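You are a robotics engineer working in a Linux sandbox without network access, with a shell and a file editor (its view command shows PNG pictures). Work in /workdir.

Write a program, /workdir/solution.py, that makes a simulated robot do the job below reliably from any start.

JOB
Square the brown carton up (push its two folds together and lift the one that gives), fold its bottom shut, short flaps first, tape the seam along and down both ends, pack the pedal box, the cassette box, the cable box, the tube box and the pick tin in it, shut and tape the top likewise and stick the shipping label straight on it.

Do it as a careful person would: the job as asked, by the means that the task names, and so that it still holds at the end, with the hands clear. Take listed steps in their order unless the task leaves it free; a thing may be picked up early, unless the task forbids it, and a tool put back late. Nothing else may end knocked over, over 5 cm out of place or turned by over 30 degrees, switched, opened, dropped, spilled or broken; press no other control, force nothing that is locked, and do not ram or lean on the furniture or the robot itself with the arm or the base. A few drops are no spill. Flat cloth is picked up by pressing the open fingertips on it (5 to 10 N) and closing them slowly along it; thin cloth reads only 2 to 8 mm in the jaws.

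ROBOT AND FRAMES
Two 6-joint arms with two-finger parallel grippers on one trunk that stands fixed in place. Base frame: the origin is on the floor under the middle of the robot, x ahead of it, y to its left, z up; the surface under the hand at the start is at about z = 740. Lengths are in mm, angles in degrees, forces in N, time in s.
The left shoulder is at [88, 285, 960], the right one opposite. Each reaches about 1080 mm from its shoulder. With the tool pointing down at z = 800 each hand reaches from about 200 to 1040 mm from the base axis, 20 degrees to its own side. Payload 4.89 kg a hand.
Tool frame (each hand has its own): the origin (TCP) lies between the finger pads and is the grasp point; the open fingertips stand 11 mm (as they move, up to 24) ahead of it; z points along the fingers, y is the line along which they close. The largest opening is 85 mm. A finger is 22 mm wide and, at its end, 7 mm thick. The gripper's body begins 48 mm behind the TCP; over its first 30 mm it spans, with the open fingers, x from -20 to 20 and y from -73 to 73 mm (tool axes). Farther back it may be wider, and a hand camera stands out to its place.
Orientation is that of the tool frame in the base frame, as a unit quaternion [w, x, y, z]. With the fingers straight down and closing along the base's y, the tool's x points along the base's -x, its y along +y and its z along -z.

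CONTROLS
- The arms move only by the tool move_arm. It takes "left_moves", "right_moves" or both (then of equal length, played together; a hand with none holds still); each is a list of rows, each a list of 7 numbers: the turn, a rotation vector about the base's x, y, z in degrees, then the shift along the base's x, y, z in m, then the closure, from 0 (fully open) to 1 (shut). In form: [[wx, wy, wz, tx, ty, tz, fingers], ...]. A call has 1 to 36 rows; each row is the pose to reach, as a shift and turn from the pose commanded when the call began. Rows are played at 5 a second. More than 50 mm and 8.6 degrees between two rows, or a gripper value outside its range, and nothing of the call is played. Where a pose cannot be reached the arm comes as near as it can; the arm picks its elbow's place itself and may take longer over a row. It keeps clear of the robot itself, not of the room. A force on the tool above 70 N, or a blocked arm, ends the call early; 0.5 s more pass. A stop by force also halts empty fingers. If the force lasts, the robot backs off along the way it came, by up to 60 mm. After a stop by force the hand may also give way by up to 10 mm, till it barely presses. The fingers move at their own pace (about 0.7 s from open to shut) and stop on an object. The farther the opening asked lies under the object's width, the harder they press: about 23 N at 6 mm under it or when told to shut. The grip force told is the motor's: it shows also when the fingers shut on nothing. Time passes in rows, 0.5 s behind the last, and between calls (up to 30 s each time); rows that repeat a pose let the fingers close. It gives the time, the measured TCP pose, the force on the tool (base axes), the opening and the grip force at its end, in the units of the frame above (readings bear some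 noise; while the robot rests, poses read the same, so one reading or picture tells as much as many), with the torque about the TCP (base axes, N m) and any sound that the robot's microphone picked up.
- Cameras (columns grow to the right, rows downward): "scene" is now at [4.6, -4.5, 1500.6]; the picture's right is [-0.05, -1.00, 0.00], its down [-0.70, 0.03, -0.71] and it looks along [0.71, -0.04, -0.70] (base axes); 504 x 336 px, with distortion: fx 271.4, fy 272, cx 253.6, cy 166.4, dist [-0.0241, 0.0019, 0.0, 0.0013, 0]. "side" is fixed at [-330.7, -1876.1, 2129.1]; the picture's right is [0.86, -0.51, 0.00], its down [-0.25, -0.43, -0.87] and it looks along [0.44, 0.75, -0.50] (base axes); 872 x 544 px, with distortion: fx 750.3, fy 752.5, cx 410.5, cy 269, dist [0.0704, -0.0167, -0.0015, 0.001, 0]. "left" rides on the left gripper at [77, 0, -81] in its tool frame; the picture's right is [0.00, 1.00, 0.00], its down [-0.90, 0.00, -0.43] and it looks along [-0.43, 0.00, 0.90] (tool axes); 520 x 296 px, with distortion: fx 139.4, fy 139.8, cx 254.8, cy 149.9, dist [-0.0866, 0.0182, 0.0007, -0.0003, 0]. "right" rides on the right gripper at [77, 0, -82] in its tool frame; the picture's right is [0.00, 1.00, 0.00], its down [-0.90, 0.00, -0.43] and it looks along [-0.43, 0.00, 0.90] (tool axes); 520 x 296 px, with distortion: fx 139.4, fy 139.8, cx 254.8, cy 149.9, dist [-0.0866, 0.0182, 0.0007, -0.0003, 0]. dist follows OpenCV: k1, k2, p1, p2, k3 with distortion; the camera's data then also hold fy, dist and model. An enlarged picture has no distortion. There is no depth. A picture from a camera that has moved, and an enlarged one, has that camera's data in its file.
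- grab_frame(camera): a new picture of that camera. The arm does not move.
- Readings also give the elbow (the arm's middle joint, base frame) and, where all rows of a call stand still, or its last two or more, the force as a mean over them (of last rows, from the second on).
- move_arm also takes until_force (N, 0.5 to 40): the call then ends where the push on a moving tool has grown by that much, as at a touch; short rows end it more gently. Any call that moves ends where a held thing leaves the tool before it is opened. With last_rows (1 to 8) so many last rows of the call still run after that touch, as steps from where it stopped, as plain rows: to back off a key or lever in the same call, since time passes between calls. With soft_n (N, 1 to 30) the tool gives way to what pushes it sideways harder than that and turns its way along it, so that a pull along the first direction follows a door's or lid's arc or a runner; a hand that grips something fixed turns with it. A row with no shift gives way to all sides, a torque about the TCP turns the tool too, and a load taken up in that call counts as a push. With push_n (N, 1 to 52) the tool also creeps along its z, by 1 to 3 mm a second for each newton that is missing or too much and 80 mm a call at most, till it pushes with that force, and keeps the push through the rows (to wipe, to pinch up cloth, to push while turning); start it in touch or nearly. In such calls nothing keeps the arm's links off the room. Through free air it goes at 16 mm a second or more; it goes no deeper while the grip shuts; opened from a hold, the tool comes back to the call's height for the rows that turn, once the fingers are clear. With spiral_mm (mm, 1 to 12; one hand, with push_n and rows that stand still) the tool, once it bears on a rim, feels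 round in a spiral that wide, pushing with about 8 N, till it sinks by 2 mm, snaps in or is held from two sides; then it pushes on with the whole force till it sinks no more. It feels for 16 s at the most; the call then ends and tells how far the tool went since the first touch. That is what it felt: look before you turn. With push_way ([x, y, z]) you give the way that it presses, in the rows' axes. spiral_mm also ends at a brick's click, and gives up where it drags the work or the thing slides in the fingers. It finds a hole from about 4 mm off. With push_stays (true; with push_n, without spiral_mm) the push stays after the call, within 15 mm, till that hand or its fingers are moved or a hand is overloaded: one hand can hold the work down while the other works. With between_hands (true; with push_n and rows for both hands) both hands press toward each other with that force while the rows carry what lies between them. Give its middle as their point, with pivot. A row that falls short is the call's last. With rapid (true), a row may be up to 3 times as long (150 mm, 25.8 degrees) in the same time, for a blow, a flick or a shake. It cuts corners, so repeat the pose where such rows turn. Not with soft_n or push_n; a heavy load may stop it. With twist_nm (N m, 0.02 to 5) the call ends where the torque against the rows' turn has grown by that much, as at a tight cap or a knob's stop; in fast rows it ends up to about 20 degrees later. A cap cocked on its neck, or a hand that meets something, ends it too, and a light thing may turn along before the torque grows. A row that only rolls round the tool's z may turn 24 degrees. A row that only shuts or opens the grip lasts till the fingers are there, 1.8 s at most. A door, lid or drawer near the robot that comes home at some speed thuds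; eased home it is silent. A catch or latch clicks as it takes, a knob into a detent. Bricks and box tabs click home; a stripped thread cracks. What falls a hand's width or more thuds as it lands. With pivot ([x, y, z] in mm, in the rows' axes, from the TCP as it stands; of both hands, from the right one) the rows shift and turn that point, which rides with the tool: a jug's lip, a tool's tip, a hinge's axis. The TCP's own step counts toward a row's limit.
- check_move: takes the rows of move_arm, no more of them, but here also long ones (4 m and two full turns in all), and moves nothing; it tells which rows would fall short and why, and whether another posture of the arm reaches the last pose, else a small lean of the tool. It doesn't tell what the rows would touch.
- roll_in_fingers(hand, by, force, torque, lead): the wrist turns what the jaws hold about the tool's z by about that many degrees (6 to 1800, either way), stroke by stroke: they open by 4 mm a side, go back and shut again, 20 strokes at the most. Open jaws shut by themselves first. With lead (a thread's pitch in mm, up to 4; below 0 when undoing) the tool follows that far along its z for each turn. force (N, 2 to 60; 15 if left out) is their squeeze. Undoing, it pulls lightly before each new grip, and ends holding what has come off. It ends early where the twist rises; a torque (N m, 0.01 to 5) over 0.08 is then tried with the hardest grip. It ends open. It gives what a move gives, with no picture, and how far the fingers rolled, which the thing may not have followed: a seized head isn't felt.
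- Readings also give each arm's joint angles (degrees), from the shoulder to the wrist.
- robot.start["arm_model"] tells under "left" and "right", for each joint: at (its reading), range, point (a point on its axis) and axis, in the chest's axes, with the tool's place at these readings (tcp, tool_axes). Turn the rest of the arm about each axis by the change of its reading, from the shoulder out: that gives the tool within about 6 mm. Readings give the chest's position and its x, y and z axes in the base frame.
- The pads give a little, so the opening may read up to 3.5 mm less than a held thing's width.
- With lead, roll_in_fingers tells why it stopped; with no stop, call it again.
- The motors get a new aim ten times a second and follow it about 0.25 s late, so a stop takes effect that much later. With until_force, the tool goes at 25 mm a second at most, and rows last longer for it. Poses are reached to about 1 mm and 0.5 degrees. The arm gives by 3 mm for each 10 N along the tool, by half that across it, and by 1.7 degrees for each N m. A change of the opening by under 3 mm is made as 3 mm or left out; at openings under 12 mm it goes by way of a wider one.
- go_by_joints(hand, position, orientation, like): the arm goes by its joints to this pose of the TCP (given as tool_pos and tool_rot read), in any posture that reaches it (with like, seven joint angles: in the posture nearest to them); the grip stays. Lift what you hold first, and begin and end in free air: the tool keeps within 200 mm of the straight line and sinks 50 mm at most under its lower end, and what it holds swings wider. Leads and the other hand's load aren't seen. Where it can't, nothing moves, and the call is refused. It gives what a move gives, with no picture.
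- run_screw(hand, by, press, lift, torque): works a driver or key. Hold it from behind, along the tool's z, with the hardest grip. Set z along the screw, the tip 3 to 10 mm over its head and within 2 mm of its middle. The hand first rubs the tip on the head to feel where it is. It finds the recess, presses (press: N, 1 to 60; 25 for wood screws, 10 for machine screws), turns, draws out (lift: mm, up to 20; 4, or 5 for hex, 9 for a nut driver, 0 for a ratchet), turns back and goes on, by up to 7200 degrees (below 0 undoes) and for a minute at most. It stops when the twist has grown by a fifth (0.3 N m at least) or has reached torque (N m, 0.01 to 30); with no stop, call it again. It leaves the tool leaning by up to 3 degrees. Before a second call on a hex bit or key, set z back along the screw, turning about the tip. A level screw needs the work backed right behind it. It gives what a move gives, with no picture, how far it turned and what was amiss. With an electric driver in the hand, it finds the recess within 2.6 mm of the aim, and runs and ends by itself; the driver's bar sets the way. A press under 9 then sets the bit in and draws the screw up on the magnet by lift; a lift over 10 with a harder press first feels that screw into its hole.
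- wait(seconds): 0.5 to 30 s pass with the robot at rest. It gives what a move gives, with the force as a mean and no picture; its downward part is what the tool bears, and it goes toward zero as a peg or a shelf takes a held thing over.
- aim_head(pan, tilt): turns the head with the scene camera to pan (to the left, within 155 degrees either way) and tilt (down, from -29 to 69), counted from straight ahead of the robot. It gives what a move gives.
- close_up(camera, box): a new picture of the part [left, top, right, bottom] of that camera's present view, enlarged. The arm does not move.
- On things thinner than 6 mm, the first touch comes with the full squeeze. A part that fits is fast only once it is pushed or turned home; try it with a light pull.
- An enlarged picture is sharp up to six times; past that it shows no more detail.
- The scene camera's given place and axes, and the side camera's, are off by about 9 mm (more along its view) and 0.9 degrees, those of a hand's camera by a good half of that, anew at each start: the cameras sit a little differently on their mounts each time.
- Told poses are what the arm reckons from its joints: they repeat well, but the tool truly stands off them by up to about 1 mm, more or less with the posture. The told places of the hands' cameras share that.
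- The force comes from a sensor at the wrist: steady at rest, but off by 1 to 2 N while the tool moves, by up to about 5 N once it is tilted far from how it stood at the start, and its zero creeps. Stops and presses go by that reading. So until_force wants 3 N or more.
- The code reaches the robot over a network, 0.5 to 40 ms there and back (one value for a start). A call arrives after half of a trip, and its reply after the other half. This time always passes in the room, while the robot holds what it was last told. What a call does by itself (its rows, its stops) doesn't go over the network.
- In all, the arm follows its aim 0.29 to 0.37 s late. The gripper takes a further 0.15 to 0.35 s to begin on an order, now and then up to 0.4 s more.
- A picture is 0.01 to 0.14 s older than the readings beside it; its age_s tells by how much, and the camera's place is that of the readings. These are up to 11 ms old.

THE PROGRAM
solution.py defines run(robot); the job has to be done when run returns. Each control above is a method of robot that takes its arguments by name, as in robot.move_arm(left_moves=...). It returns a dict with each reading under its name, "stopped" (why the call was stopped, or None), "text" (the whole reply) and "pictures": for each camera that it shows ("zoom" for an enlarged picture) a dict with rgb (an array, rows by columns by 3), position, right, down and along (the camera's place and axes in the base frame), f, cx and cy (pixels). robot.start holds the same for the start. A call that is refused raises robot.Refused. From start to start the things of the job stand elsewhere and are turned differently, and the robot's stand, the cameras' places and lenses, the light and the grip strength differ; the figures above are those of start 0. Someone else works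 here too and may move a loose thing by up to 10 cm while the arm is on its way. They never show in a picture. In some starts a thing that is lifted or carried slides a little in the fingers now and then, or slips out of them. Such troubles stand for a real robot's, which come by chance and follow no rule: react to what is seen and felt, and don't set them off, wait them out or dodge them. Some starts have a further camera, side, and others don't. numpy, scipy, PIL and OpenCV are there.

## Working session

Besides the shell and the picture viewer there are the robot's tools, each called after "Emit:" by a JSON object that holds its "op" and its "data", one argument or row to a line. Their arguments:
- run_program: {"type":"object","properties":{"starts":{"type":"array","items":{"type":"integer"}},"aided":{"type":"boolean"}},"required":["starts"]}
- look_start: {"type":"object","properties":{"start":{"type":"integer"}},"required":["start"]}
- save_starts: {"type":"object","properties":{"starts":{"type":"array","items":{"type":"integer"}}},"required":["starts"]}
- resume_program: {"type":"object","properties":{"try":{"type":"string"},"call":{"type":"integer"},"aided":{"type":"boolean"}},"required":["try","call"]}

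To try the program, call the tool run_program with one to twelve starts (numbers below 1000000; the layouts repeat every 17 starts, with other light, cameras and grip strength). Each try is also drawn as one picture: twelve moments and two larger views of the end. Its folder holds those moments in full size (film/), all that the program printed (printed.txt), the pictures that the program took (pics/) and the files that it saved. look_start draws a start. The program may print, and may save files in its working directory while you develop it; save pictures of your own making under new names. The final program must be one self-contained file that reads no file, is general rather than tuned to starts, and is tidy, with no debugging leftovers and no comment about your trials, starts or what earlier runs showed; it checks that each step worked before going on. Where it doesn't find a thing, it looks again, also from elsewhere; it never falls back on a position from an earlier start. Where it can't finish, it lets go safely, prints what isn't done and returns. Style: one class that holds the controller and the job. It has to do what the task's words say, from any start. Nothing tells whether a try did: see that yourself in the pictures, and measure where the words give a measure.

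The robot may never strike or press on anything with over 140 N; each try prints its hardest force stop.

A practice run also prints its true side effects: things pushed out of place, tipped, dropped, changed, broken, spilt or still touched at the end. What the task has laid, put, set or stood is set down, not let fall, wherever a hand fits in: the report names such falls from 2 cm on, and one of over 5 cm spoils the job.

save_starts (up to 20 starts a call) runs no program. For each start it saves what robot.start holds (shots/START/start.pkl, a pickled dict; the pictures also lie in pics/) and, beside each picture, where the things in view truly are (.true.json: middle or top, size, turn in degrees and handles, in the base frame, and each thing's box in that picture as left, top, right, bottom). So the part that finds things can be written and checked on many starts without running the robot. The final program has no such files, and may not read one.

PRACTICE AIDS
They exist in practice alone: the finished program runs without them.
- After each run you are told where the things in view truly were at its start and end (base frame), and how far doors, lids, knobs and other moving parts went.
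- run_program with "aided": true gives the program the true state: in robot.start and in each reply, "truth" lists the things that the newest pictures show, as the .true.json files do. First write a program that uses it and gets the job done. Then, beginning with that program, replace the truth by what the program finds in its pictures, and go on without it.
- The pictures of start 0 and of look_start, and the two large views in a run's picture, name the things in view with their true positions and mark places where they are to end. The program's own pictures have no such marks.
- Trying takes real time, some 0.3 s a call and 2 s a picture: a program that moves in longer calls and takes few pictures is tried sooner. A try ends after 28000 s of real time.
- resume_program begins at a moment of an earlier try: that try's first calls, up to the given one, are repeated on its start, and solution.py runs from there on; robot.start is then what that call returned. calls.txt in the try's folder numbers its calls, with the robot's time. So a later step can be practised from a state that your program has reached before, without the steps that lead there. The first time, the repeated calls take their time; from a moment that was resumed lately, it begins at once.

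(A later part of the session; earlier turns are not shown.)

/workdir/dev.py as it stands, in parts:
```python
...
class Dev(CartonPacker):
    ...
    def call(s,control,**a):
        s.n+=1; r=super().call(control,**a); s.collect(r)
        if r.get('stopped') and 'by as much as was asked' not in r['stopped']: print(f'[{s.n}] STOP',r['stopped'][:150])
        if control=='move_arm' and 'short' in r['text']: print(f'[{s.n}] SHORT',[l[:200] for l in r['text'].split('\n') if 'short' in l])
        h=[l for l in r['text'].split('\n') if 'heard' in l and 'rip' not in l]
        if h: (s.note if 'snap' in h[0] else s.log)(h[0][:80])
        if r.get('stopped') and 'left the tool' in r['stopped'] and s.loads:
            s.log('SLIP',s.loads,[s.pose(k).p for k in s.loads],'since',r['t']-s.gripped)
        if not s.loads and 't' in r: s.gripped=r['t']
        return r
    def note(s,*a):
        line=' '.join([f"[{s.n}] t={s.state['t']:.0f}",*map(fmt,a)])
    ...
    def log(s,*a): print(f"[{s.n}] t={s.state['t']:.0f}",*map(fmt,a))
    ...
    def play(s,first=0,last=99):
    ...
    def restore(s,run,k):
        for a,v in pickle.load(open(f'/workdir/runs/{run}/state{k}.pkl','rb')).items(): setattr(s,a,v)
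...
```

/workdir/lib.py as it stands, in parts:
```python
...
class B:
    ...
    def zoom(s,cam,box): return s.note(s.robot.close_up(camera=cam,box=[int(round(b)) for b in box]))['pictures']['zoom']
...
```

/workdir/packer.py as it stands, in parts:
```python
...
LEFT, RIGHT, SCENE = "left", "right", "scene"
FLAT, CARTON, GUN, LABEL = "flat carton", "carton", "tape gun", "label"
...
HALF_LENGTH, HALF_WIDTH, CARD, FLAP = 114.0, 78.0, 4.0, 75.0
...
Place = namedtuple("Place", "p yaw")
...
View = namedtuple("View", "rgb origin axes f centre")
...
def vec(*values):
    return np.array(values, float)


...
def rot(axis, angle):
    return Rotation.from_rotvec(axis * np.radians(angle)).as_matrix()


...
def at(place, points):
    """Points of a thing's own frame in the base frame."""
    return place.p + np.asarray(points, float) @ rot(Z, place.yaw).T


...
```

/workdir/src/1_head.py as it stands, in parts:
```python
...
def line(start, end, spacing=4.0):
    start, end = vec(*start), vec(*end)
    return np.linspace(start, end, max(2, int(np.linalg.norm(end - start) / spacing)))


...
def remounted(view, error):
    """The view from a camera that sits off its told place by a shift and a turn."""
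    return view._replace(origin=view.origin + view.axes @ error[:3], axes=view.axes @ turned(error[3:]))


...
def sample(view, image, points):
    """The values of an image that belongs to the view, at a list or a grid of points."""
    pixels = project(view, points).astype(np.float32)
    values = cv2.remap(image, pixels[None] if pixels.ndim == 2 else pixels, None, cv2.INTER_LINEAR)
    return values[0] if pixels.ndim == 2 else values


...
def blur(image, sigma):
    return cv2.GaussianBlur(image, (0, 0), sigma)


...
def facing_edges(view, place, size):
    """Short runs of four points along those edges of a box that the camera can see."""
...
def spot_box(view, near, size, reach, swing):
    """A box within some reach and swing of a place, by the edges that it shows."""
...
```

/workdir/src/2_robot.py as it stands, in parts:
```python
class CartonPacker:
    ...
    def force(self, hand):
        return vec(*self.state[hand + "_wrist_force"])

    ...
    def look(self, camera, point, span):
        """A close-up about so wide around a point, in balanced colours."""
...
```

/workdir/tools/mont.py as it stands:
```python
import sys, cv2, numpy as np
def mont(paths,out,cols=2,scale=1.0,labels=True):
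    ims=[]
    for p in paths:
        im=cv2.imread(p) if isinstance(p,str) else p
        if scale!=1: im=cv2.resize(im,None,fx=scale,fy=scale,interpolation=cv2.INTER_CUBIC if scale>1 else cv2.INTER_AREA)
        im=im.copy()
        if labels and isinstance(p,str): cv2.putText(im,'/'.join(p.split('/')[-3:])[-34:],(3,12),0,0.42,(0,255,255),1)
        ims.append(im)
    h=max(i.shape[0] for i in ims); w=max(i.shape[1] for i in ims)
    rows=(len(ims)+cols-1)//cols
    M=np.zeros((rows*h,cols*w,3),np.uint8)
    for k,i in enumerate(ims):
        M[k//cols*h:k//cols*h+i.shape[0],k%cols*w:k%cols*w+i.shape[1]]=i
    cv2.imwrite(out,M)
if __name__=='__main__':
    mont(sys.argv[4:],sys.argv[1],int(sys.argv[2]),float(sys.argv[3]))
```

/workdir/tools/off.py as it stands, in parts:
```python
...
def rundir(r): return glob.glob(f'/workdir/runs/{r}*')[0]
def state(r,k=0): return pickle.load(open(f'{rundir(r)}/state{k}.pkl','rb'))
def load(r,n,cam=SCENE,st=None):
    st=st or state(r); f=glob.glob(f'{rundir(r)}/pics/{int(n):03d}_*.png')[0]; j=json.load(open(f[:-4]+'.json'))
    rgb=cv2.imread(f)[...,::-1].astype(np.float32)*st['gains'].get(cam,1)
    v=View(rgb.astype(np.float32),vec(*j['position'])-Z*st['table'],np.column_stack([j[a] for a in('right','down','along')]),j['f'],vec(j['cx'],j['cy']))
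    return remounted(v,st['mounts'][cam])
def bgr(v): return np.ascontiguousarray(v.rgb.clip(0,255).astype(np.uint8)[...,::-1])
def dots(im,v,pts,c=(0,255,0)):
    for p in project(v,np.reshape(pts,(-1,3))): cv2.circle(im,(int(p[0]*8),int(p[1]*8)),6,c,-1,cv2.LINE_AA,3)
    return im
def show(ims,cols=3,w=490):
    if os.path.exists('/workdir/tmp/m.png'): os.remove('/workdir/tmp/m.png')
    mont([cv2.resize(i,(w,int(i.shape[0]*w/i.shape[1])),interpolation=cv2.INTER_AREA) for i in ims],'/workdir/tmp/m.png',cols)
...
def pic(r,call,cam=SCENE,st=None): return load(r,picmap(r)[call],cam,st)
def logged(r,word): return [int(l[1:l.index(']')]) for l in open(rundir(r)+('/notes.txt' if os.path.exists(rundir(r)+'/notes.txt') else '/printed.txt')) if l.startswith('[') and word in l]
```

View /workdir/tmp/m.png

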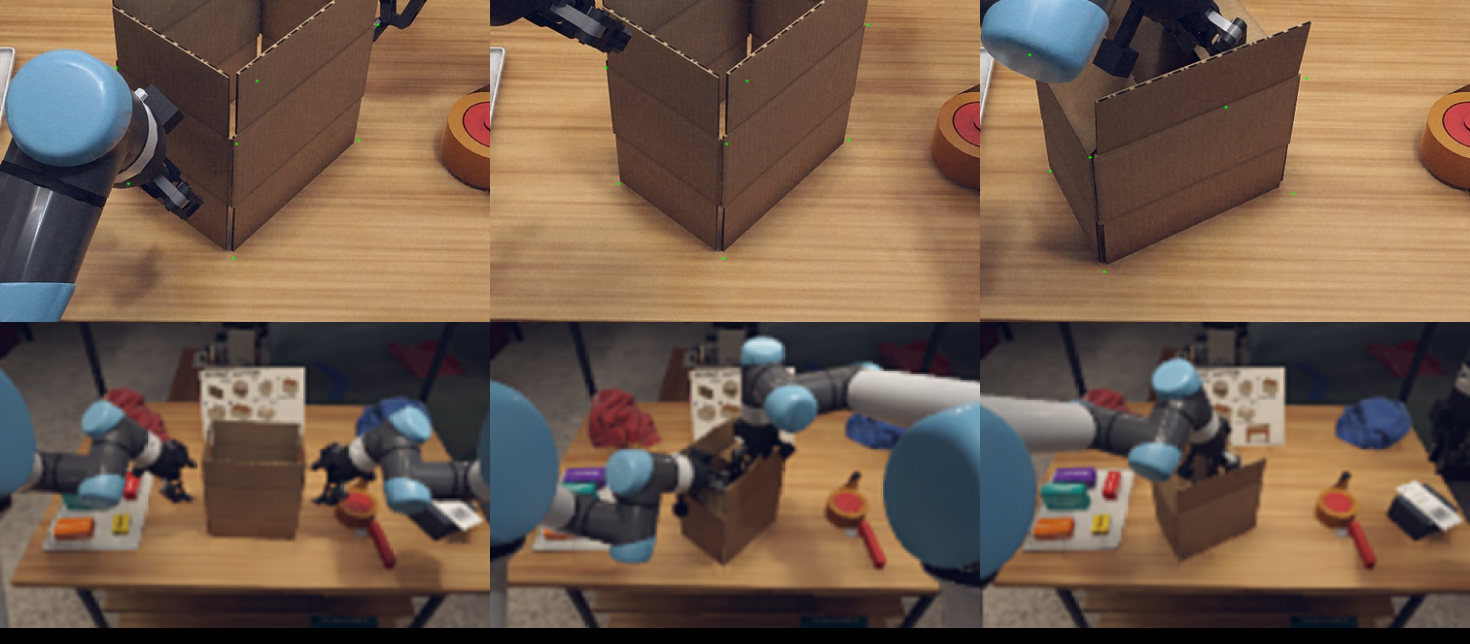

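```bash
cd /workdir && ls runs/061_start40/pics | grep -v "zoom\.\|_left\.\|_right\.\|scene\." | head; python3 - <<'E'
import sys; sys.path.insert(0,'/workdir/tools')
from off import *
ims=[]
for r in ('061_start40','061_start39','061_start42','061_start44','060_start34','060_start37'):
    st=state(r,1); pl=st['places'][CARTON]; c0=logged(r,'DONE 1')[0]
    for c in (c0+1,c0+3):
        v=pic(r,c); near=Place(vec(*pl.p[:2],175/2),50); f=spot_box(v,near,(156,228,175),24,6)
        print(r,c,(f.place.p-near.p)@rot(Z,50),f.place.yaw,round(f.fit,2))
        if r.endswith('40'): ims.append(dots(bgr(v),v,at(f.place,facing_edges(v,f.place,f.size).reshape(-1,3))))
show(ims,2,740)
E
```

```text
000_side.json
000_side.png
061_start40 97 [ 3.5 -1.5  0. ] 49.6875 0.74
061_start40 99 [ 3.5 -3.1  0. ] 49.375 0.78
061_start39 95 [ 2.5 -2.6  0. ] 49.5 0.69
061_start39 97 [ 2.8 -2.7  0. ] 49.5625 0.76
061_start42 107 [ 2.6 -2.3  0. ] 49.125 0.71
061_start42 109 [ 2.5 -2.4  0. ] 49.125 0.72
061_start44 110 [ 0.6 -1.1  0. ] 49.625 0.71
061_start44 112 [ 0.7 -2.6  0. ] 49.375 0.78
060_start34 99 [ 2.1 -3.6  0. ] 49.375 0.7
060_start34 101 [ 2.2 -4.   0. ] 49.3125 0.78
060_start37 98 [ 4.7 -2.4  0. ] 49.625 0.75
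060_start37 100 [ 4.6 -2.8  0. ] 49.4375 0.78
```

View /workdir/tmp/m.png

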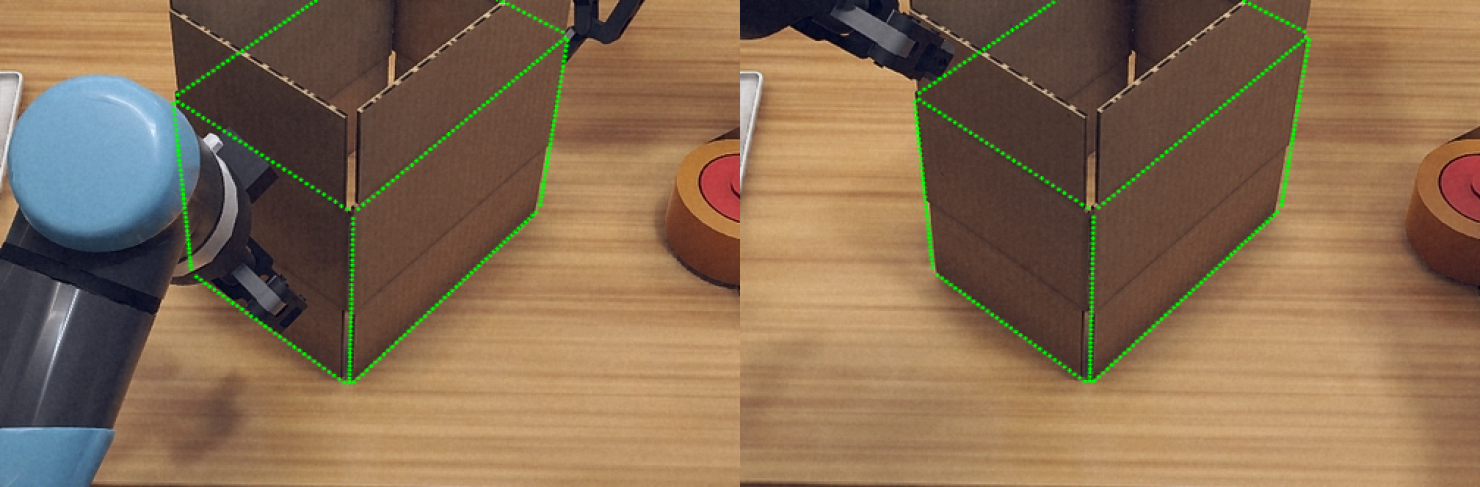

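```bash
cd /workdir && python3 - <<'E'
s=open('dev.py').read()
s=s.replace("        return r\n    def note","""        if s.trace and control=='move_arm': s.snap()
        return r
    trace=None
    def snap(s):
        cam,p,span=s.trace; n=s.n; s.T0=dict(s.T); v=s.look(cam,p,span); cv2.imwrite(f'tr_{n:03d}.png',v.rgb[...,::-1].clip(0,255)); s.n=n
        new={k:t for k,t in s.T.items() if t['stamp']>n}
        t=new.get('inside'); fl=' '.join(f"{k.replace(' flap','').replace('bottom','b').replace('top','t')}={t['now']:.0f}" for k,t in sorted(new.items()) if 'flap' in k and abs(t['now'])>3)
        s.log('F',s.force(LEFT),s.force(RIGHT),t and (vec(*t['top'][:2]),t['yaw']),fl)
        for t in new.values(): t['stamp']=n
    def note""",1)
open('dev.py','w').write(s)
E
cat > solution.py <<'E'
import sys; sys.path.insert(0,'/workdir')
from dev import *
def run(robot):
    s=Dev(robot); s.restore('061_start40',1); s.trace=(SCENE,vec(705,-15,160),620); s.play(2,2)
E
```

```text
(no output)
```

Emit:
{"op": "resume_program", "data": {
  "try": "061_start40",
  "call": 96,
  "aided": true
}}

```text
start 40: the program ran to its end; ended at 142 s after 33 calls; force stops 0; side effects: wj carton back bottom is still touched; wj carton front bottom is still touched; picture: runs/062_start40/film.png
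truly, at the start (base frame, mm): brown carton middle [644.0, 69.0, 742.0], turned -71.0 degrees; pedal box middle [823.0, 439.0, 764.0], turned -84.0 degrees; brown carton inside top [602.0, 55.0, 818.0], turned -71.0 degrees; cassette box middle [733.0, 435.0, 780.0], turned -89.0 degrees; cable box middle [637.0, 440.0, 759.0], turned -83.0 degrees; tube box middle [798.0, 326.0, 762.0], turned 1.0 degrees; pick tin middle [658.0, 326.0, 755.0], turned 7.0 degrees; shipping label middle [697.0, -521.0, 815.0], turned -63.0 degrees; white order tray middle [730.0, 395.0, 746.0], turned -87.0 degrees; brown carton back bottom flap middle [608.0, -102.0, 751.0], turned to 0.0 degrees (shut 90.0, open 0.0); brown carton back wall middle [692.0, -73.0, 751.0], turned to 178.0 degrees (shut 90.0, open 0.0); brown carton front bottom flap middle [560.0, 40.0, 742.0], turned to 0.0 degrees (shut 90.0, open 0.0); red tape gun middle [682.0, -308.0, 769.0], turned 7.0 degrees; brown carton left bottom flap middle [552.0, 75.0, 748.0], turned to 0.0 degrees (shut 90.0, open 0.0); brown carton back top flap middle [776.0, -45.0, 751.0], turned to 0.0 degrees (shut 90.0, open 0.0); brown carton left top flap middle [713.0, 129.0, 748.0], turned to 0.0 degrees (shut 90.0, open 0.0)
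truly, at the end (base frame, mm): brown carton middle [647.0, -66.0, 866.0], turned -40.0 degrees; pedal box middle [823.0, 439.0, 764.0], turned -84.0 degrees; brown carton inside top [697.0, -7.0, 911.0], turned -40.0 degrees; cassette box middle [733.0, 435.0, 780.0], turned -89.0 degrees; cable box middle [637.0, 440.0, 759.0], turned -83.0 degrees; tube box middle [798.0, 326.0, 762.0], turned 1.0 degrees; pick tin middle [658.0, 326.0, 755.0], turned 7.0 degrees; shipping label middle [697.0, -521.0, 815.0], turned -63.0 degrees; brown carton left bottom flap middle [643.0, 37.0, 913.0], turned to 90.0 degrees (shut 90.0, open 0.0); brown carton back bottom flap middle [727.0, 18.0, 917.0], turned to 90.3 degrees (shut 90.0, open 0.0); brown carton front bottom flap middle [672.0, -37.0, 917.0], turned to 90.3 degrees (shut 90.0, open 0.0); brown carton right bottom flap middle [757.0, -56.0, 913.0], turned to 90.0 degrees (shut 90.0, open 0.0); brown carton left wall middle [615.0, 63.0, 866.0], turned to 87.4 degrees (shut 90.0, open 0.0); brown carton back wall middle [752.0, 47.0, 866.0], turned to 92.6 degrees (shut 90.0, open 0.0); brown carton right wall middle [785.0, -82.0, 866.0], turned to 87.4 degrees (shut 90.0, open 0.0); brown carton left top flap middle [615.0, 63.0, 781.0], turned to 0.0 degrees (shut 90.0, open 0.0)
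truly, parts that move: brown carton back bottom flap turns from 90 (shut) to 0 (open) degrees: 0 at the start, 0 to 90.3 on the way, 90.3 at the end; brown carton back wall turns from 90 (shut) to 0 (open) degrees: 178 at the start, 87.7 to 178 on the way, 92.6 at the end; brown carton front bottom flap turns from 90 (shut) to 0 (open) degrees: 0 at the start, -0.1 to 90.3 on the way, 90.3 at the end; brown carton left bottom flap turns from 90 (shut) to 0 (open) degrees: 0 at the start, 0 to 97.4 on the way, 90 at the end; brown carton back top flap turns from 90 (shut) to 0 (open) degrees: 0 at the start, -0.2 to 1.2 on the way, 1.2 at the end; brown carton left top flap turns from 90 (shut) to 0 (open) degrees: 0 at the start, 0 to 0 on the way, 0 at the end; brown carton left wall turns from 90 (shut) to 0 (open) degrees: 2 at the start, 2 to 92.3 on the way, 87.4 at the end; brown carton front top flap turns from 90 (shut) to 0 (open) degrees: 0 at the start, 0 to 4 on the way, 2.2 at the end
[ WARN:0@98.938] global loadsave.cpp:1063 imwrite_ Unsupported depth image for selected encoder is fallbacked to CV_8U.
[2] t=104 F [ 2.  -0.2 -0.2] [-0.2 -0.4  0.7] ([706. -13.] -41.0) 
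[4] t=106 F [ 2.  -0.6 -0.5] [ 0.4 -0.6  0.4] ([706. -13.] -41.0) 
[5] t=109 F [1.5 0.1 2.5] [ 0.4 -0.7  5.2] ([695.  -4.] -41.0) left b=97 right b=100
[6] t=113 F [ 1.6 -0.6  0.7] [ 0.3 -0.1  0.6] ([695.  -4.] -41.0) left b=48 right b=49
[7] t=116 F [ 2.1 -1.   2.4] [0.  1.2 3.5] ([699.  -5.] -41.0) left b=97 right b=95
[8] t=119 F [ 1.5 -0.1  0.3] [0.2 1.  4.7] ([699.  -5.] -41.0) left b=93 right b=94
[9] t=124 F [2.4 2.5 5.2] [-1.6 -1.3  6.2] ([695.  -8.] -41.0) back b=86 front t=4 left b=97 right b=100
[10] t=128 F [0.6 0.9 9.1] [1.2 1.  0.3] ([696.  -9.] -41.0) back b=90 left b=90 right b=90
[11] t=133 F [ 1.8 -0.3  8.4] [0.5 0.5 5. ] ([697.  -8.] -40.0) back b=90 front b=89 left b=90 right b=90
[12] t=135 F [ 1.8 -0.2 -0.1] [0.9 2.1 6.9] ([697.  -8.] -40.0) back b=88 front b=88 left b=90
[13] t=136 F [0.6 0.3 4.8] [1.5 0.5 4.5] ([697.  -8.] -40.0) back b=89 front b=90 left b=90 right b=90
[14] t=138 F [0.  0.5 7.1] [ 0.9  0.6 -0.1] ([697.  -7.] -40.0) back b=88 front b=88 left b=90 right b=90
[15] t=140 F [1.  1.3 6.6] [ 0.2 -0.6  0.7] ([697.  -7.] -40.0) back b=88 front b=88 left b=90 right b=90
[16] t=141 F [-0.3  1.  10.7] [0.  0.1 1. ] ([697.  -7.] -40.0) back b=90 front b=90 left b=90 right b=90
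[17] t=142 F [-0.6  1.2 14. ] [ 0.  -0.1  1. ] ([697.  -7.] -40.0) back b=90 front b=90 left b=90 right b=90
[18] t=142 ALL DONE
```

```bash
cd /workdir; python3 - <<'E'
import sys; sys.path.insert(0,'/workdir/tools')
from off import *
st=state('061_start40',1); r='062_start40'
fs=sorted(int(os.path.basename(f)[:3]) for f in glob.glob(rundir(r)+'/pics/*zoom.png')); print(fs)
ims=[]
for n in fs[-16:][2:11]:
    v=load(r,n,SCENE,st); near=Place(vec(706,-14,175/2),49.5); f=spot_box(v,near,(156,228,175),30,6)
    print(n,f.place.p[:2],f.place.yaw,round(f.fit,2))
    ims.append(dots(bgr(v),v,at(f.place,facing_edges(v,f.place,f.size).reshape(-1,3))))
show(ims,3,490)
E
```

```text
[114, 116, 117, 119, 122, 124, 127, 129, 132, 134, 137, 139, 141, 143, 145, 148, 150, 151]
122 [697.6  -4.2] 50.125 0.87
124 [696.1  -3.5] 49.875 0.86
127 [695.6  -1.1] 48.4375 0.78
129 [703.5  -4.8] 50.1875 0.79
132 [708.1 -11.1] 49.625 0.83
134 [702.5  -8.1] 49.75 0.77
137 [703.8  -9.1] 50.0 0.8
139 [701.   -7.2] 50.4375 0.83
141 [701.   -6.9] 50.3125 0.79
```

View /workdir/tmp/m.png

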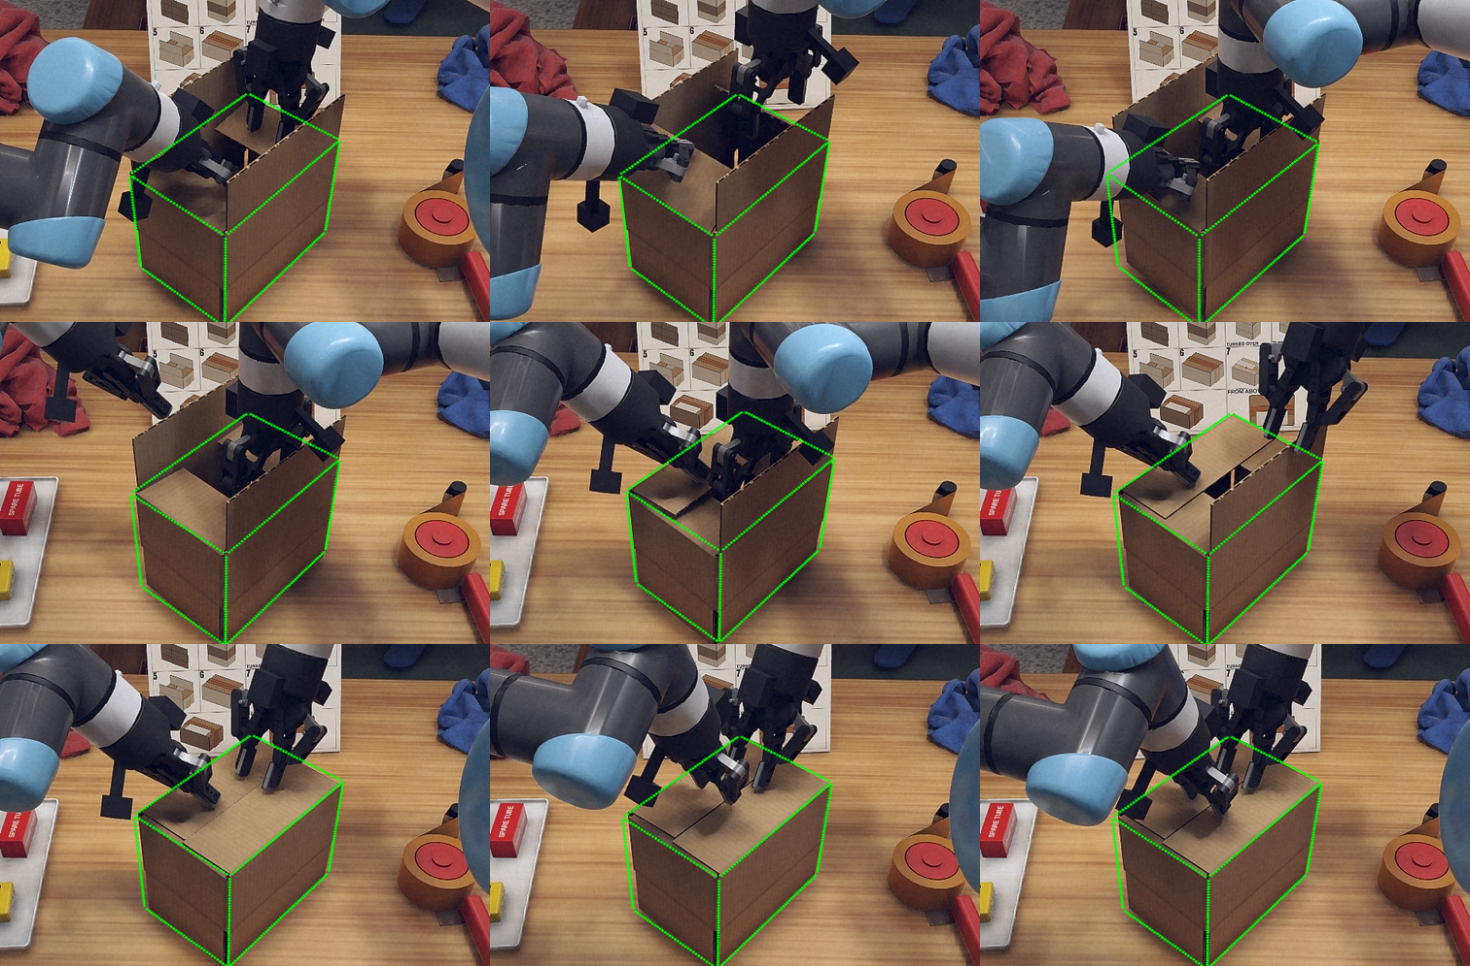

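```bash
cd /workdir && python3 - <<'E'
import sys; sys.path.insert(0,'/workdir/tools')
from off import *
st=state('061_start40',1); w=remounted(st['lenses'][SCENE],st['mounts'][SCENE])
im=cv2.imread(rundir('061_start40')+'/film/07_116s.png'); print(im.shape,w.rgb.shape)
k=4; big=cv2.resize(im,(w.rgb.shape[1]*k,w.rgb.shape[0]*k),interpolation=cv2.INTER_CUBIC)
v=View(big[...,::-1].astype(np.float32),w.origin,w.axes,w.f*k,(w.centre+.5)*k-.5)
f=spot_box(v,Place(vec(706,-14,175/2),49.5),(156,228,175),60,9); print(f,(f.place.p-vec(709,-14,0))@rot(Z,50))
a=dots(big.copy(),v,at(f.place,facing_edges(v,f.place,f.size).reshape(-1,3)))[300:950,550:1450]
r='061_start38'; fs=sorted(glob.glob(rundir(r)+'/pics/*.png')); print([os.path.basename(f) for f in fs])
show([a]+[cv2.imread(f) for f in fs if 'zoom' in f][-6:]+[cv2.imread(f) for f in fs if '003_scene' in f or 'right' in f][-2:],3,490)
E
```

```text
(400, 640, 3) (336, 504, 3)
Found(place=Place(p=array([687.5,  21.2,  87.5]), yaw=np.float64(54.375)), size=(156, 228, 175), fit=np.float64(0.6206896551724138)) [13.2 39.1 87.5]
['000_left.png', '000_right.png', '000_scene.png', '000_side.png', '003_scene.png', '004_zoom.png', '005_zoom.png', '006_zoom.png', '007_zoom.png', '008_zoom.png', '009_zoom.png', '012_right.png', '013_zoom.png', '017_right.png', '018_zoom.png', '022_right.png', '023_zoom.png']
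```

View /workdir/tmp/m.png

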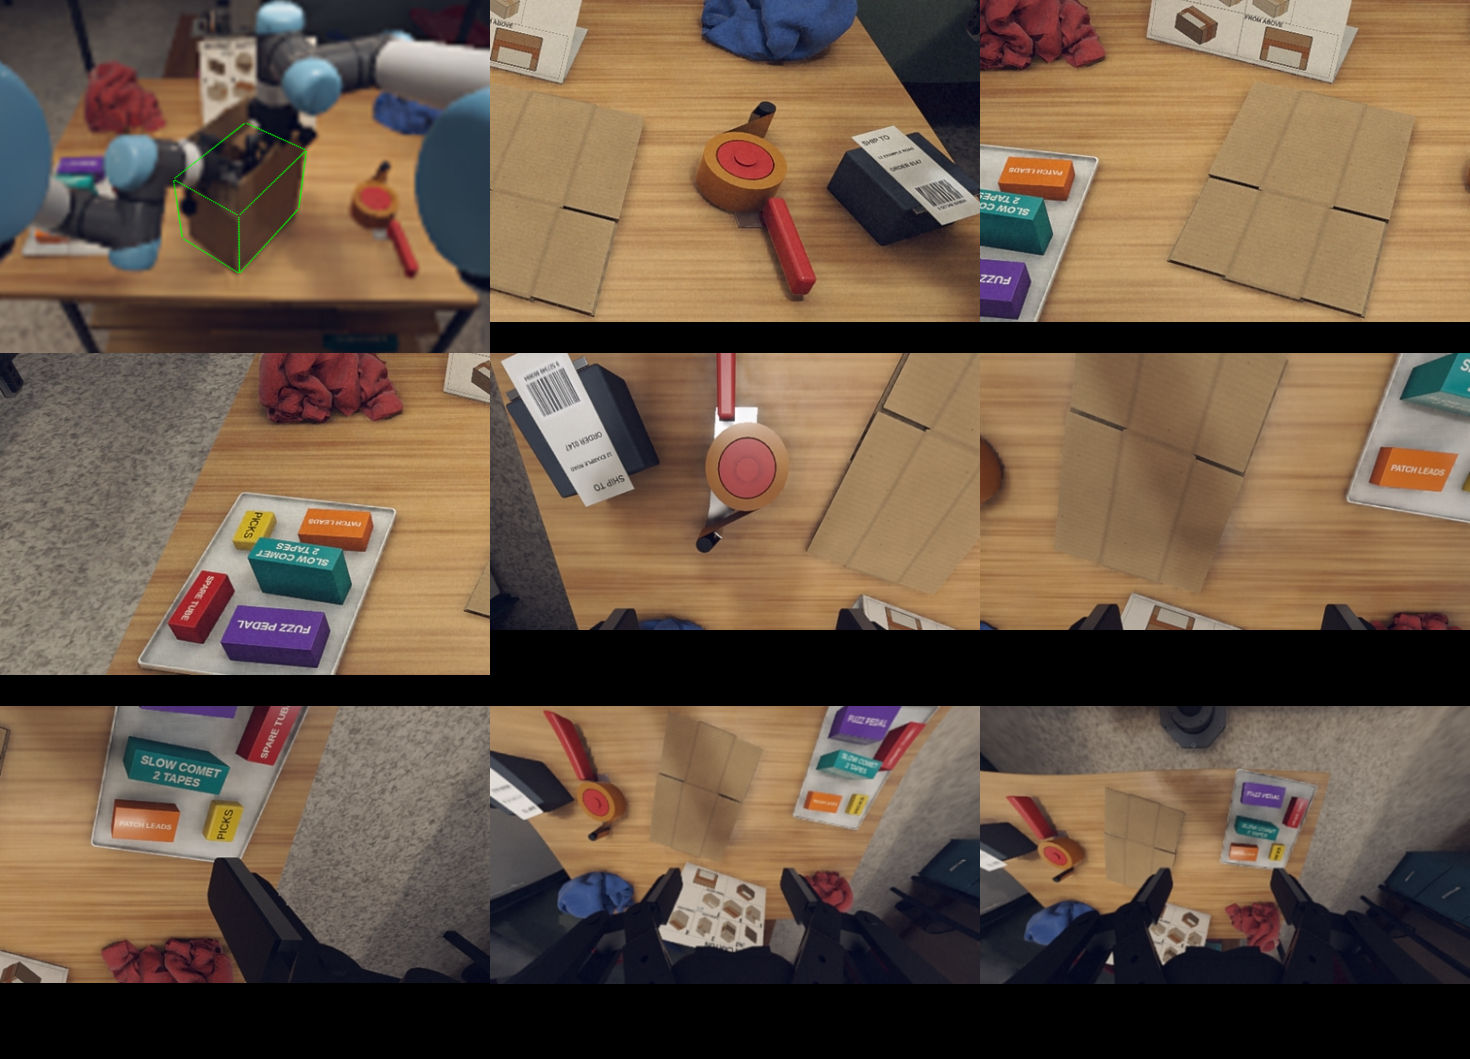

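```bash
cd /workdir && for k in 39 42 44; do echo == $k; grep -v "DONE\|long\|short\|B press\|snap\|down\|mid\|end " runs/061_start$k/notes.txt | sed 's/^\[[0-9]*\] t=[0-9]* //' | tr '\n' ';' | cut -c1-1300; echo; done; python3 - <<'E'
import sys; sys.path.insert(0,'/workdir/tools')
from off import *
def cover(view, carton, top, f):
    img=f(*np.moveaxis(np.log(blur(view.rgb, 1.5) + 4), -1, 0)); out=[]
    for way in (line((0, -105, top), (0, 105, top)), line((0, HALF_LENGTH, top - 10), (0, HALF_LENGTH, top - 38))):
        tape, card = (np.mean([sample(view, img, at(carton, way + X * x)) for x in o], 0) for o in ((-10, 10), (-48, 48)))
        out.append(np.round(np.percentile(tape - card, (0, 50)) * 100))
    return np.concatenate(out)
for r in ('060_start34','060_start35','060_start36','060_start37','061_start39','061_start42','061_start44'):
    for j,c in enumerate(logged(r,' tape (')):
        v=pic(r,c); st=state(r,(3,7)[j]); pl=st['places'][CARTON]; h=st['height']
        print(r,j,cover(v,pl,h,lambda r,g,b:r-b),cover(v,pl,h,lambda r,g,b:r-g),cover(v,pl,h,lambda r,g,b:r))
E
```

```text
== 39
mounts [ 1.2 -0.1  3.4  0.  -0.3 -0.3  1.4  1.9 -4.3  0.4  0.2 -0.   0.2  5.7 -6.7 -0.4 -0.1 -0. ];flat err (-1.3,-0.9,0.3);square [ 5.8 -2.   0. ] 2.9 0.93 8.2;held [ 0.5 -1.  -8.2];held 5.4 [  1.1  -1.  -13.6];far wall [ 0.5  5.6 -0.2] -2.00;top [ 0.4  0.7 -7.8] [48.1  0.   2. ];side hold 1.80 [  1.7  -0.9 -16.1];near wall [-0.5 -6.3  0. ] -4.0;cut 44 [-0.9 -4.3  0.1];tape ([33. 37. 59.] [26. 28. 29.]);pedal box [ 1.2 -0.8  2.5];cassette box [-0.4  0.9 -0.6];cable box [ 1.3 -0.6 -0.7];tube box [ 0.3 -0.7  1.9];pick tin [-0.  -0.9  3.6];held [ 0.  -0.2 -7.8];held 5.0 [  1.2   0.  -13.2];

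== 42
mounts [ 4.1  2.7  6.6 -0.4  1.   0.3  3.7  2.6  3.9  0.1  0.1  0.1  2.5  1.6  4.7 -0.2  0.1 -0.2];flat err (-2.9,-0.8,1.5);square [ 7.6 -0.4  0. ] 3.7 0.94 8.9;held [ 0.7 -1.4 -7.3];held 5.2 [  2.5  -1.4 -13.3];far wall [0.  5.9 0. ] 0.74;top [-0.2  0.4 -7.5] [46.  0.  2.];side hold 2.2 [  2.3  -0.6 -15.5];near wall [ 0.2 -2.2  0.8] -11.3;cut 41 [ 0.7 -2.6  0.5];tape ([15. 17. 37.] [-0.  0.  3.]);pedal box [ 0.9 -0.1 -1.3];cassette box [-0.8  1.2 -0.7];cable box [ 0.6 -1.7 -0.8];tube box [0.2 0.3 1.1];pick tin [ 1.1 -0.6 -0.5];held [ 1.  -0.8 -7.3];held 5.8 [  1.7   0.9 -16.1];far wall [-0.7  5.7  0.5] 5.3;top [ 0.1  0.6 -6.7] [47.  0.  2.];side hold 2.6 [  2.2   0.3 -15.1];near wall [ 0.3 -6.5 -0.6] -0.92;cut 44 [ 1.2 -5.6  0. ];tape ([19. 20. 40.] [39. 39. 41.]);label ([-38.4  10.9 105.5] -0.56 0.99);

== 44
mounts [ 3.3 -4.3 -2.1  0.1  0.5 -0.3 -3.9 -3.3 -5.2  0.3  0.4 -0.2 -2.9  0.8 -4.9  0.2 -0.  -0.3];flat err (-3.2,-0.5,1.3);square [ 5.4 -1.8  0. ] 1.94 0.88 10.1;held [ 0.2 -1.1 -8. ];held 5.2 [  0.1  -0.7 -14.3];far wall [-0.1  5.6 -0.2] 2.7;top [ 0.1  0.2 -6.7] [46.  0.  2.];side hold 1.75 [  0.2   1.1 -15.4];near wall [-0.5 -7.6  0.1] -2.9;cut 44 [-0.7 -6.  -0.3];tape ([16. 18. 36.] [33. 33. 37.]);pedal box [ 1.2 -0.4 -0.7];cassette box [-0.4  0.7 -0.8];cable box [ 1.9 -1.3 -0.4];tube box [ 0.8 -0.5  2.2];pick tin [-0.1 -0.  -0.1];held [ 1.3 -1.3 -8.4];held 5.2 [  2.3  -0.8 -13.6];far wall [-0.6  6.3  0.7] 6.2;top [ 0.   0.  -7.1] [46.4  0.   2. ];side hold 2.2 [  3.    0.4 -16.1];near wall [ 0.8 -6.4  0.1] -2.2;cut 41 [ 1.2 -8.  -0.4];tape ([18. 20. 41.] [37. 37. 39.]);label ([-36.    7.7 105.5] 0.38 0.99);

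060_start34 0 [24. 55. 14. 16.] [ 7. 15.  9. 10.] [ 2.  4. 23. 25.]
060_start34 1 [29. 57. 37. 37.] [ 9. 16. 18. 19.] [ 2.  4. 15. 16.]
060_start35 0 [12. 37. 39. 41.] [ 5. 13. 19. 19.] [ 3.  8. 19. 19.]
060_start35 1 [17. 44. 36. 39.] [ 8. 15. 19. 20.] [ 3.  6. 12. 13.]
060_start36 0 [17. 35. 42. 43.] [ 7. 13. 21. 21.] [ 4. 10. 19. 19.]
060_start36 1 [19. 39. 37. 39.] [ 8. 15. 19. 20.] [ 3.  7. 14. 14.]
060_start37 0 [12. 35.  8. 10.] [ 5. 12.  6.  7.] [ 3.  8. 25. 26.]
060_start37 1 [15. 41. 35. 37.] [ 7. 14. 18. 21.] [ 2.  6. 13. 15.]
061_start39 0 [33. 59. 26. 29.] [10. 18. 13. 15.] [ 2.  4. 19. 21.]
061_start42 0 [15. 37. -0.  3.] [ 6. 13. -0.  1.] [3. 8. 2. 3.]
061_start42 1 [19. 40. 39. 41.] [ 8. 15. 21. 21.] [ 3.  7. 11. 14.]
061_start44 0 [16. 36. 33. 37.] [ 6. 12. 17. 18.] [ 2.  5. 20. 24.]
061_start44 1 [18. 41. 37. 39.] [ 8. 14. 18. 20.] [ 2.  5. 16. 17.]
```

```bash
cd /workdir && python3 - <<'E'
import sys; sys.path.insert(0,'/workdir/tools')
from off import *
for r in ('060_start34','060_start35','060_start36','060_start37','061_start39','061_start42','061_start44'):
    for a,b in ((2,3),(6,7)):
        try: p,q=state(r,a)['places'][CARTON],state(r,b)['places'][CARTON]
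        except Exception: continue
        print(r,a,p.p[:2],round(p.yaw,1),'moved',((q.p-p.p)@rot(Z,p.yaw))[:2],round(q.yaw-p.yaw,1))
E
grep "far wall\|top \[\|mid\|side hold\|end \|near wall\|down\|cut" runs/061_start42/notes.txt | head -8
```

```text
060_start34 2 [723.8   1.5] 49.5 moved [0.6 0.5] -1.2
060_start34 6 [722.5  -1.6] 47.9 moved [-0.  -0.4] 0.4
060_start35 2 [697.6  -4.5] 49.6 moved [-0.2 -0.2] -0.2
060_start35 6 [705.2 -13.8] 48.8 moved [ 0.1 -1.2] -0.2
060_start36 2 [721.   -1.5] 50.8 moved [ 4.6 -2.5] -0.4
060_start36 6 [725.2  -8.5] 47.4 moved [-0.3 -0.6] -0.1
060_start37 2 [699.2  -5.2] 49.5 moved [ 1.1 -4.8] -0.5
060_start37 6 [706.4 -13.4] 48.9 moved [1.4 0.3] -0.7
061_start39 2 [696.5  -9. ] 51.2 moved [ 3.  -4.3] -0.9
061_start42 2 [714.9  -8.9] 51.5 moved [  5.3 -12.3] 1.9
061_start42 6 [723.9 -13.2] 47.6 moved [ 0.3 -0.3] 0.0
061_start44 2 [694.5  -1.1] 50.1 moved [-0.5  1.9] -1.6
061_start44 6 [698.2  -7.8] 49.4 moved [1. 1.] -1.1
[148] t=217 far wall [0.  5.9 0. ] 0.74
[152] t=224 top [-0.2  0.4 -7.5] [46.  0.  2.]
[153] t=229 mid True [ 0.   0.9 -7.8]
[156] t=237 side hold 2.2 [  2.3  -0.6 -15.5]
[157] t=242 end True [-0.7 -0.7 -6.7]
[164] t=254 near wall [ 0.2 -2.2  0.8] -11.3
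[165] t=256 down [ 0.1 -1.9 -0.8]
[169] t=261 cut 41 [ 0.7 -2.6  0.5]
```

```bash
cd /workdir && grep "DONE 2" runs/061_start42/notes.txt; cat > solution.py <<'E'
import sys; sys.path.insert(0,'/workdir')
from dev import *
class T(Dev):
    def snap(s):
        cam,p,span=s.trace; n=s.n; v=s.look(cam,p,span); s.n=n; R=rot(Z,50)
        t=s.T['inside']; g=s.T.get('red tape gun')
        s.log('L',s.force(LEFT)@R,'R',s.force(RIGHT)@R,'box',(vec(*t['top'])-vec(705,-15,740))@R,t['yaw'],[round(s.T[k]['now'],1) for k in ('back top flap','front top flap') if k in s.T],t['stamp']>n)
    def run_tape(s,grip):
        s.look(RIGHT,at(Place(s.aim[RIGHT].p,s.places[GUN].yaw),(80,20,20)),400); print(s.T['red tape gun'])
        s.trace=(SCENE,vec(705,-15,120),620); super().run_tape(grip); s.trace=None
def run(robot):
    s=T(robot); s.verbose=True; s.restore('061_start42',2); s.play(3,3)
E
```

```text
[124] t=169 DONE 2 fold the bottom shut real 199 (wall 87.4)
```

Emit:
{"op": "resume_program", "data": {
  "try": "061_start42",
  "call": 124,
  "aided": true
}}

```text
start 42: the program ran to its end; ended at 285 s after 84 calls; force stops 0; side effects: none; picture: runs/063_start42/film.png
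truly, at the start (base frame, mm): brown carton middle [754.0, -3.0, 742.0], turned 9.0 degrees; pedal box middle [934.0, 326.0, 764.0], turned -105.0 degrees; brown carton inside top [761.0, -47.0, 818.0], turned 9.0 degrees; cassette box middle [848.0, 353.0, 780.0], turned -110.0 degrees; cable box middle [761.0, 392.0, 759.0], turned -104.0 degrees; tube box middle [871.0, 228.0, 762.0], turned -20.0 degrees; pick tin middle [740.0, 278.0, 755.0], turned -14.0 degrees; shipping label middle [787.0, -559.0, 815.0], turned -115.0 degrees; brown carton left bottom flap middle [732.0, -92.0, 748.0], turned to 0.0 degrees (shut 90.0, open 0.0); brown carton left top flap middle [706.0, 76.0, 748.0], turned to 0.0 degrees (shut 90.0, open 0.0); brown carton front bottom flap middle [767.0, -90.0, 742.0], turned to 0.0 degrees (shut 90.0, open 0.0); red tape gun middle [784.0, -366.0, 769.0], turned -8.0 degrees; brown carton front top flap middle [740.0, 85.0, 742.0], turned to 0.0 degrees (shut 90.0, open 0.0); brown carton left wall middle [719.0, -8.0, 748.0], turned to 2.0 degrees (shut 90.0, open 0.0); white order tray middle [831.0, 317.0, 746.0], turned -108.0 degrees
truly, at the end (base frame, mm): brown carton middle [679.0, -73.0, 866.0], turned -37.0 degrees; pedal box middle [934.0, 326.0, 764.0], turned -105.0 degrees; brown carton inside top [725.0, -12.0, 911.0], turned -37.0 degrees; cassette box middle [848.0, 353.0, 780.0], turned -110.0 degrees; cable box middle [761.0, 392.0, 759.0], turned -104.0 degrees; tube box middle [871.0, 228.0, 762.0], turned -20.0 degrees; pick tin middle [740.0, 278.0, 755.0], turned -14.0 degrees; shipping label middle [787.0, -559.0, 815.0], turned -115.0 degrees; label feeder middle [789.0, -560.0, 777.0], turned -115.0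 degrees; red tape gun middle [791.0, -353.0, 769.0], turned -18.0 degrees
truly, parts that move: brown carton left bottom flap turns from 90 (shut) to 0 (open) degrees: 0 at the start, 0 to 98 on the way, 89.9 at the end; brown carton left top flap turns from 90 (shut) to 0 (open) degrees: 0 at the start, 0 to 0.4 on the way, 0.2 at the end; brown carton front bottom flap turns from 90 (shut) to 0 (open) degrees: 0 at the start, 0 to 90.3 on the way, 90.2 at the end; brown carton front top flap turns from 90 (shut) to 0 (open) degrees: 0 at the start, 0 to 4.2 on the way, 1.6 at the end; brown carton left wall turns from 90 (shut) to 0 (open) degrees: 2 at the start, 2 to 92.7 on the way, 87.4 at the end; brown carton back top flap turns from 90 (shut) to 0 (open) degrees: 0 at the start, -0.8 to 1.6 on the way, 0.7 at the end; brown carton back wall turns from 90 (shut) to 0 (open) degrees: 178 at the start, 87.3 to 178 on the way, 92.6 at the end; brown carton back bottom flap turns from 90 (shut) to 0 (open) degrees: 0 at the start, 0 to 90.3 on the way, 90.2 at the end
L [-0.7  0.7 15.2] R [ 1.4 -2.3  4.2] box [ 11.5  -6.  171. ] -40.0 () True
[30] t=223 top [-0.3  0.8 -7.1] [46.6  0.   2. ]
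[31] t=228 L [-0.5  1.1 15.3] R [ 0.9 -2.1  4.8] box [ 11.5  -6.  171. ] -40.0 () True
[31] t=228 mid True [ 0.3  0.6 -7.7]
[32] t=232 L [-2.6 -0.5  3.7] R [ 1.2 -1.7  5.4] box [ 11.5  -6.  171. ] -40.0 (0.60) True
[33] t=234 L [-3.   0.9 14.3] R [ 1.7 -1.7  4.8] box [ 11.5  -6.  171. ] -40.0 (0.60) True
[34] t=236 L [-2.6  2.1 19.3] R [ 1.9 -1.8  4.6] box [ 12.2  -6.7 171. ] -40.0 (0.90) True
[34] t=236 side hold 2.2 [  2.   -1.7 -15.6]
[35] t=241 L [-2.1  2.5 19.1] R [ 1.8 -1.5  2.7] box [ 12.2  -6.7 171. ] -40.0 (1.10) True
[35] t=241 end True [-0.6  0.  -5.6]
[36] t=245 L [-2.1  2.7 19. ] R [ 1.6 -0.2 -3.2] box [ 12.2  -6.7 171. ] -40.0 (1.10) True
[37] t=246 L [-2.2  3.2 20.4] R [ 1.2  0.2 -3.2] box [ 12.2  -6.7 171. ] -40.0 (1.10) True
[38] t=248 L [-2.3  1.5 19.6] R [ 2.3  4.7 -3. ] box [ 12.2  -6.7 171. ] -40.0 (1.10) True
[39] t=249 L [-2.   0.4 19.2] R [ 1.8  5.7 -3. ] box [ 12.8  -7.5 171. ] -40.0 (1.10) True
[40] t=250 L [-3.  -1.1 17.7] R [ 1.5  4.6 -3.3] box [ 13.3  -9.7 171. ] -39.0 (1.60) True
[41] STOP stopped in row 2 (left hand): the held thing left the tool; the commanded pose is now the measured one
[41] t=252 SLIP {'right': 'tape gun'} ([515.9 146.9 297.7]) since 47.5
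[41] t=252 L [-1.4 -0.5  7.7] R [ 1.   1.2 -3.6] box [ 15.2 -13.4 171. ] -37.0 (0.90) True
[42] t=253 L [-1.7 -1.9  6.9] R [ 1.   2.3 -3. ] box [ 15.2 -13.4 171. ] -37.0 (0.90) True
[42] t=253 near wall [ 0.6 -2.5 -0.2] -10.5
[43] t=255 L [-1.6 -1.8  7. ] R [ 1.2  2.1 -3. ] box [ 15.2 -13.4 171. ] -37.0 (0.80) True
[43] t=255 down [ 0.3 -2.3 -0.2]
[44] t=257 L [-1.5 -1.3  7. ] R [ 1.6  2.  -3.7] box [ 15.2 -13.4 171. ] -37.0 (0.80) True
[45] t=258 L [-1.5 -1.5  7. ] R [ 1.2  0.9 -3.6] box [ 15.2 -13.4 171. ] -37.0 (0.80) True
[46] t=259 L [-1.5 -1.4  7.1] R [ 1.3  0.6 -3.6] box [ 15.2 -13.4 171. ] -37.0 (0.80) True
[47] t=260 heard: snap
[47] t=260 L [-1.7 -1.8  7.2] R [ 2.   2.5 -3.2] box [ 15.2 -13.4 171. ] -37.0 (0.80) True
[47] t=260 cut 41 [-0.4 -2.7  0. ]
[48] t=262 L [-1.7 -1.3  7.2] R [ 1.2 -0.5 -3.6] box [ 15.2 -13.4 171. ] -37.0 (0.70) True
[49] t=263 L [-1.8 -0.2  3.1] R [ 1.2 -0.5 -3.5] box [ 15.2 -13.4 171. ] -37.0 (0.70) True
[50] t=266 L [-0.6 -0.5 -0.1] R [ 0.9 -0.4 -3.4] box [ 15.2 -13.4 171. ] -37.0 (0.70) True
[57] t=285 tape ([15. 17. 37.] [-2. -1.  0.])
[57] t=285 DONE 3 tape the bottom real 157 (wall 87.4)
[57] t=285 ALL DONE
```

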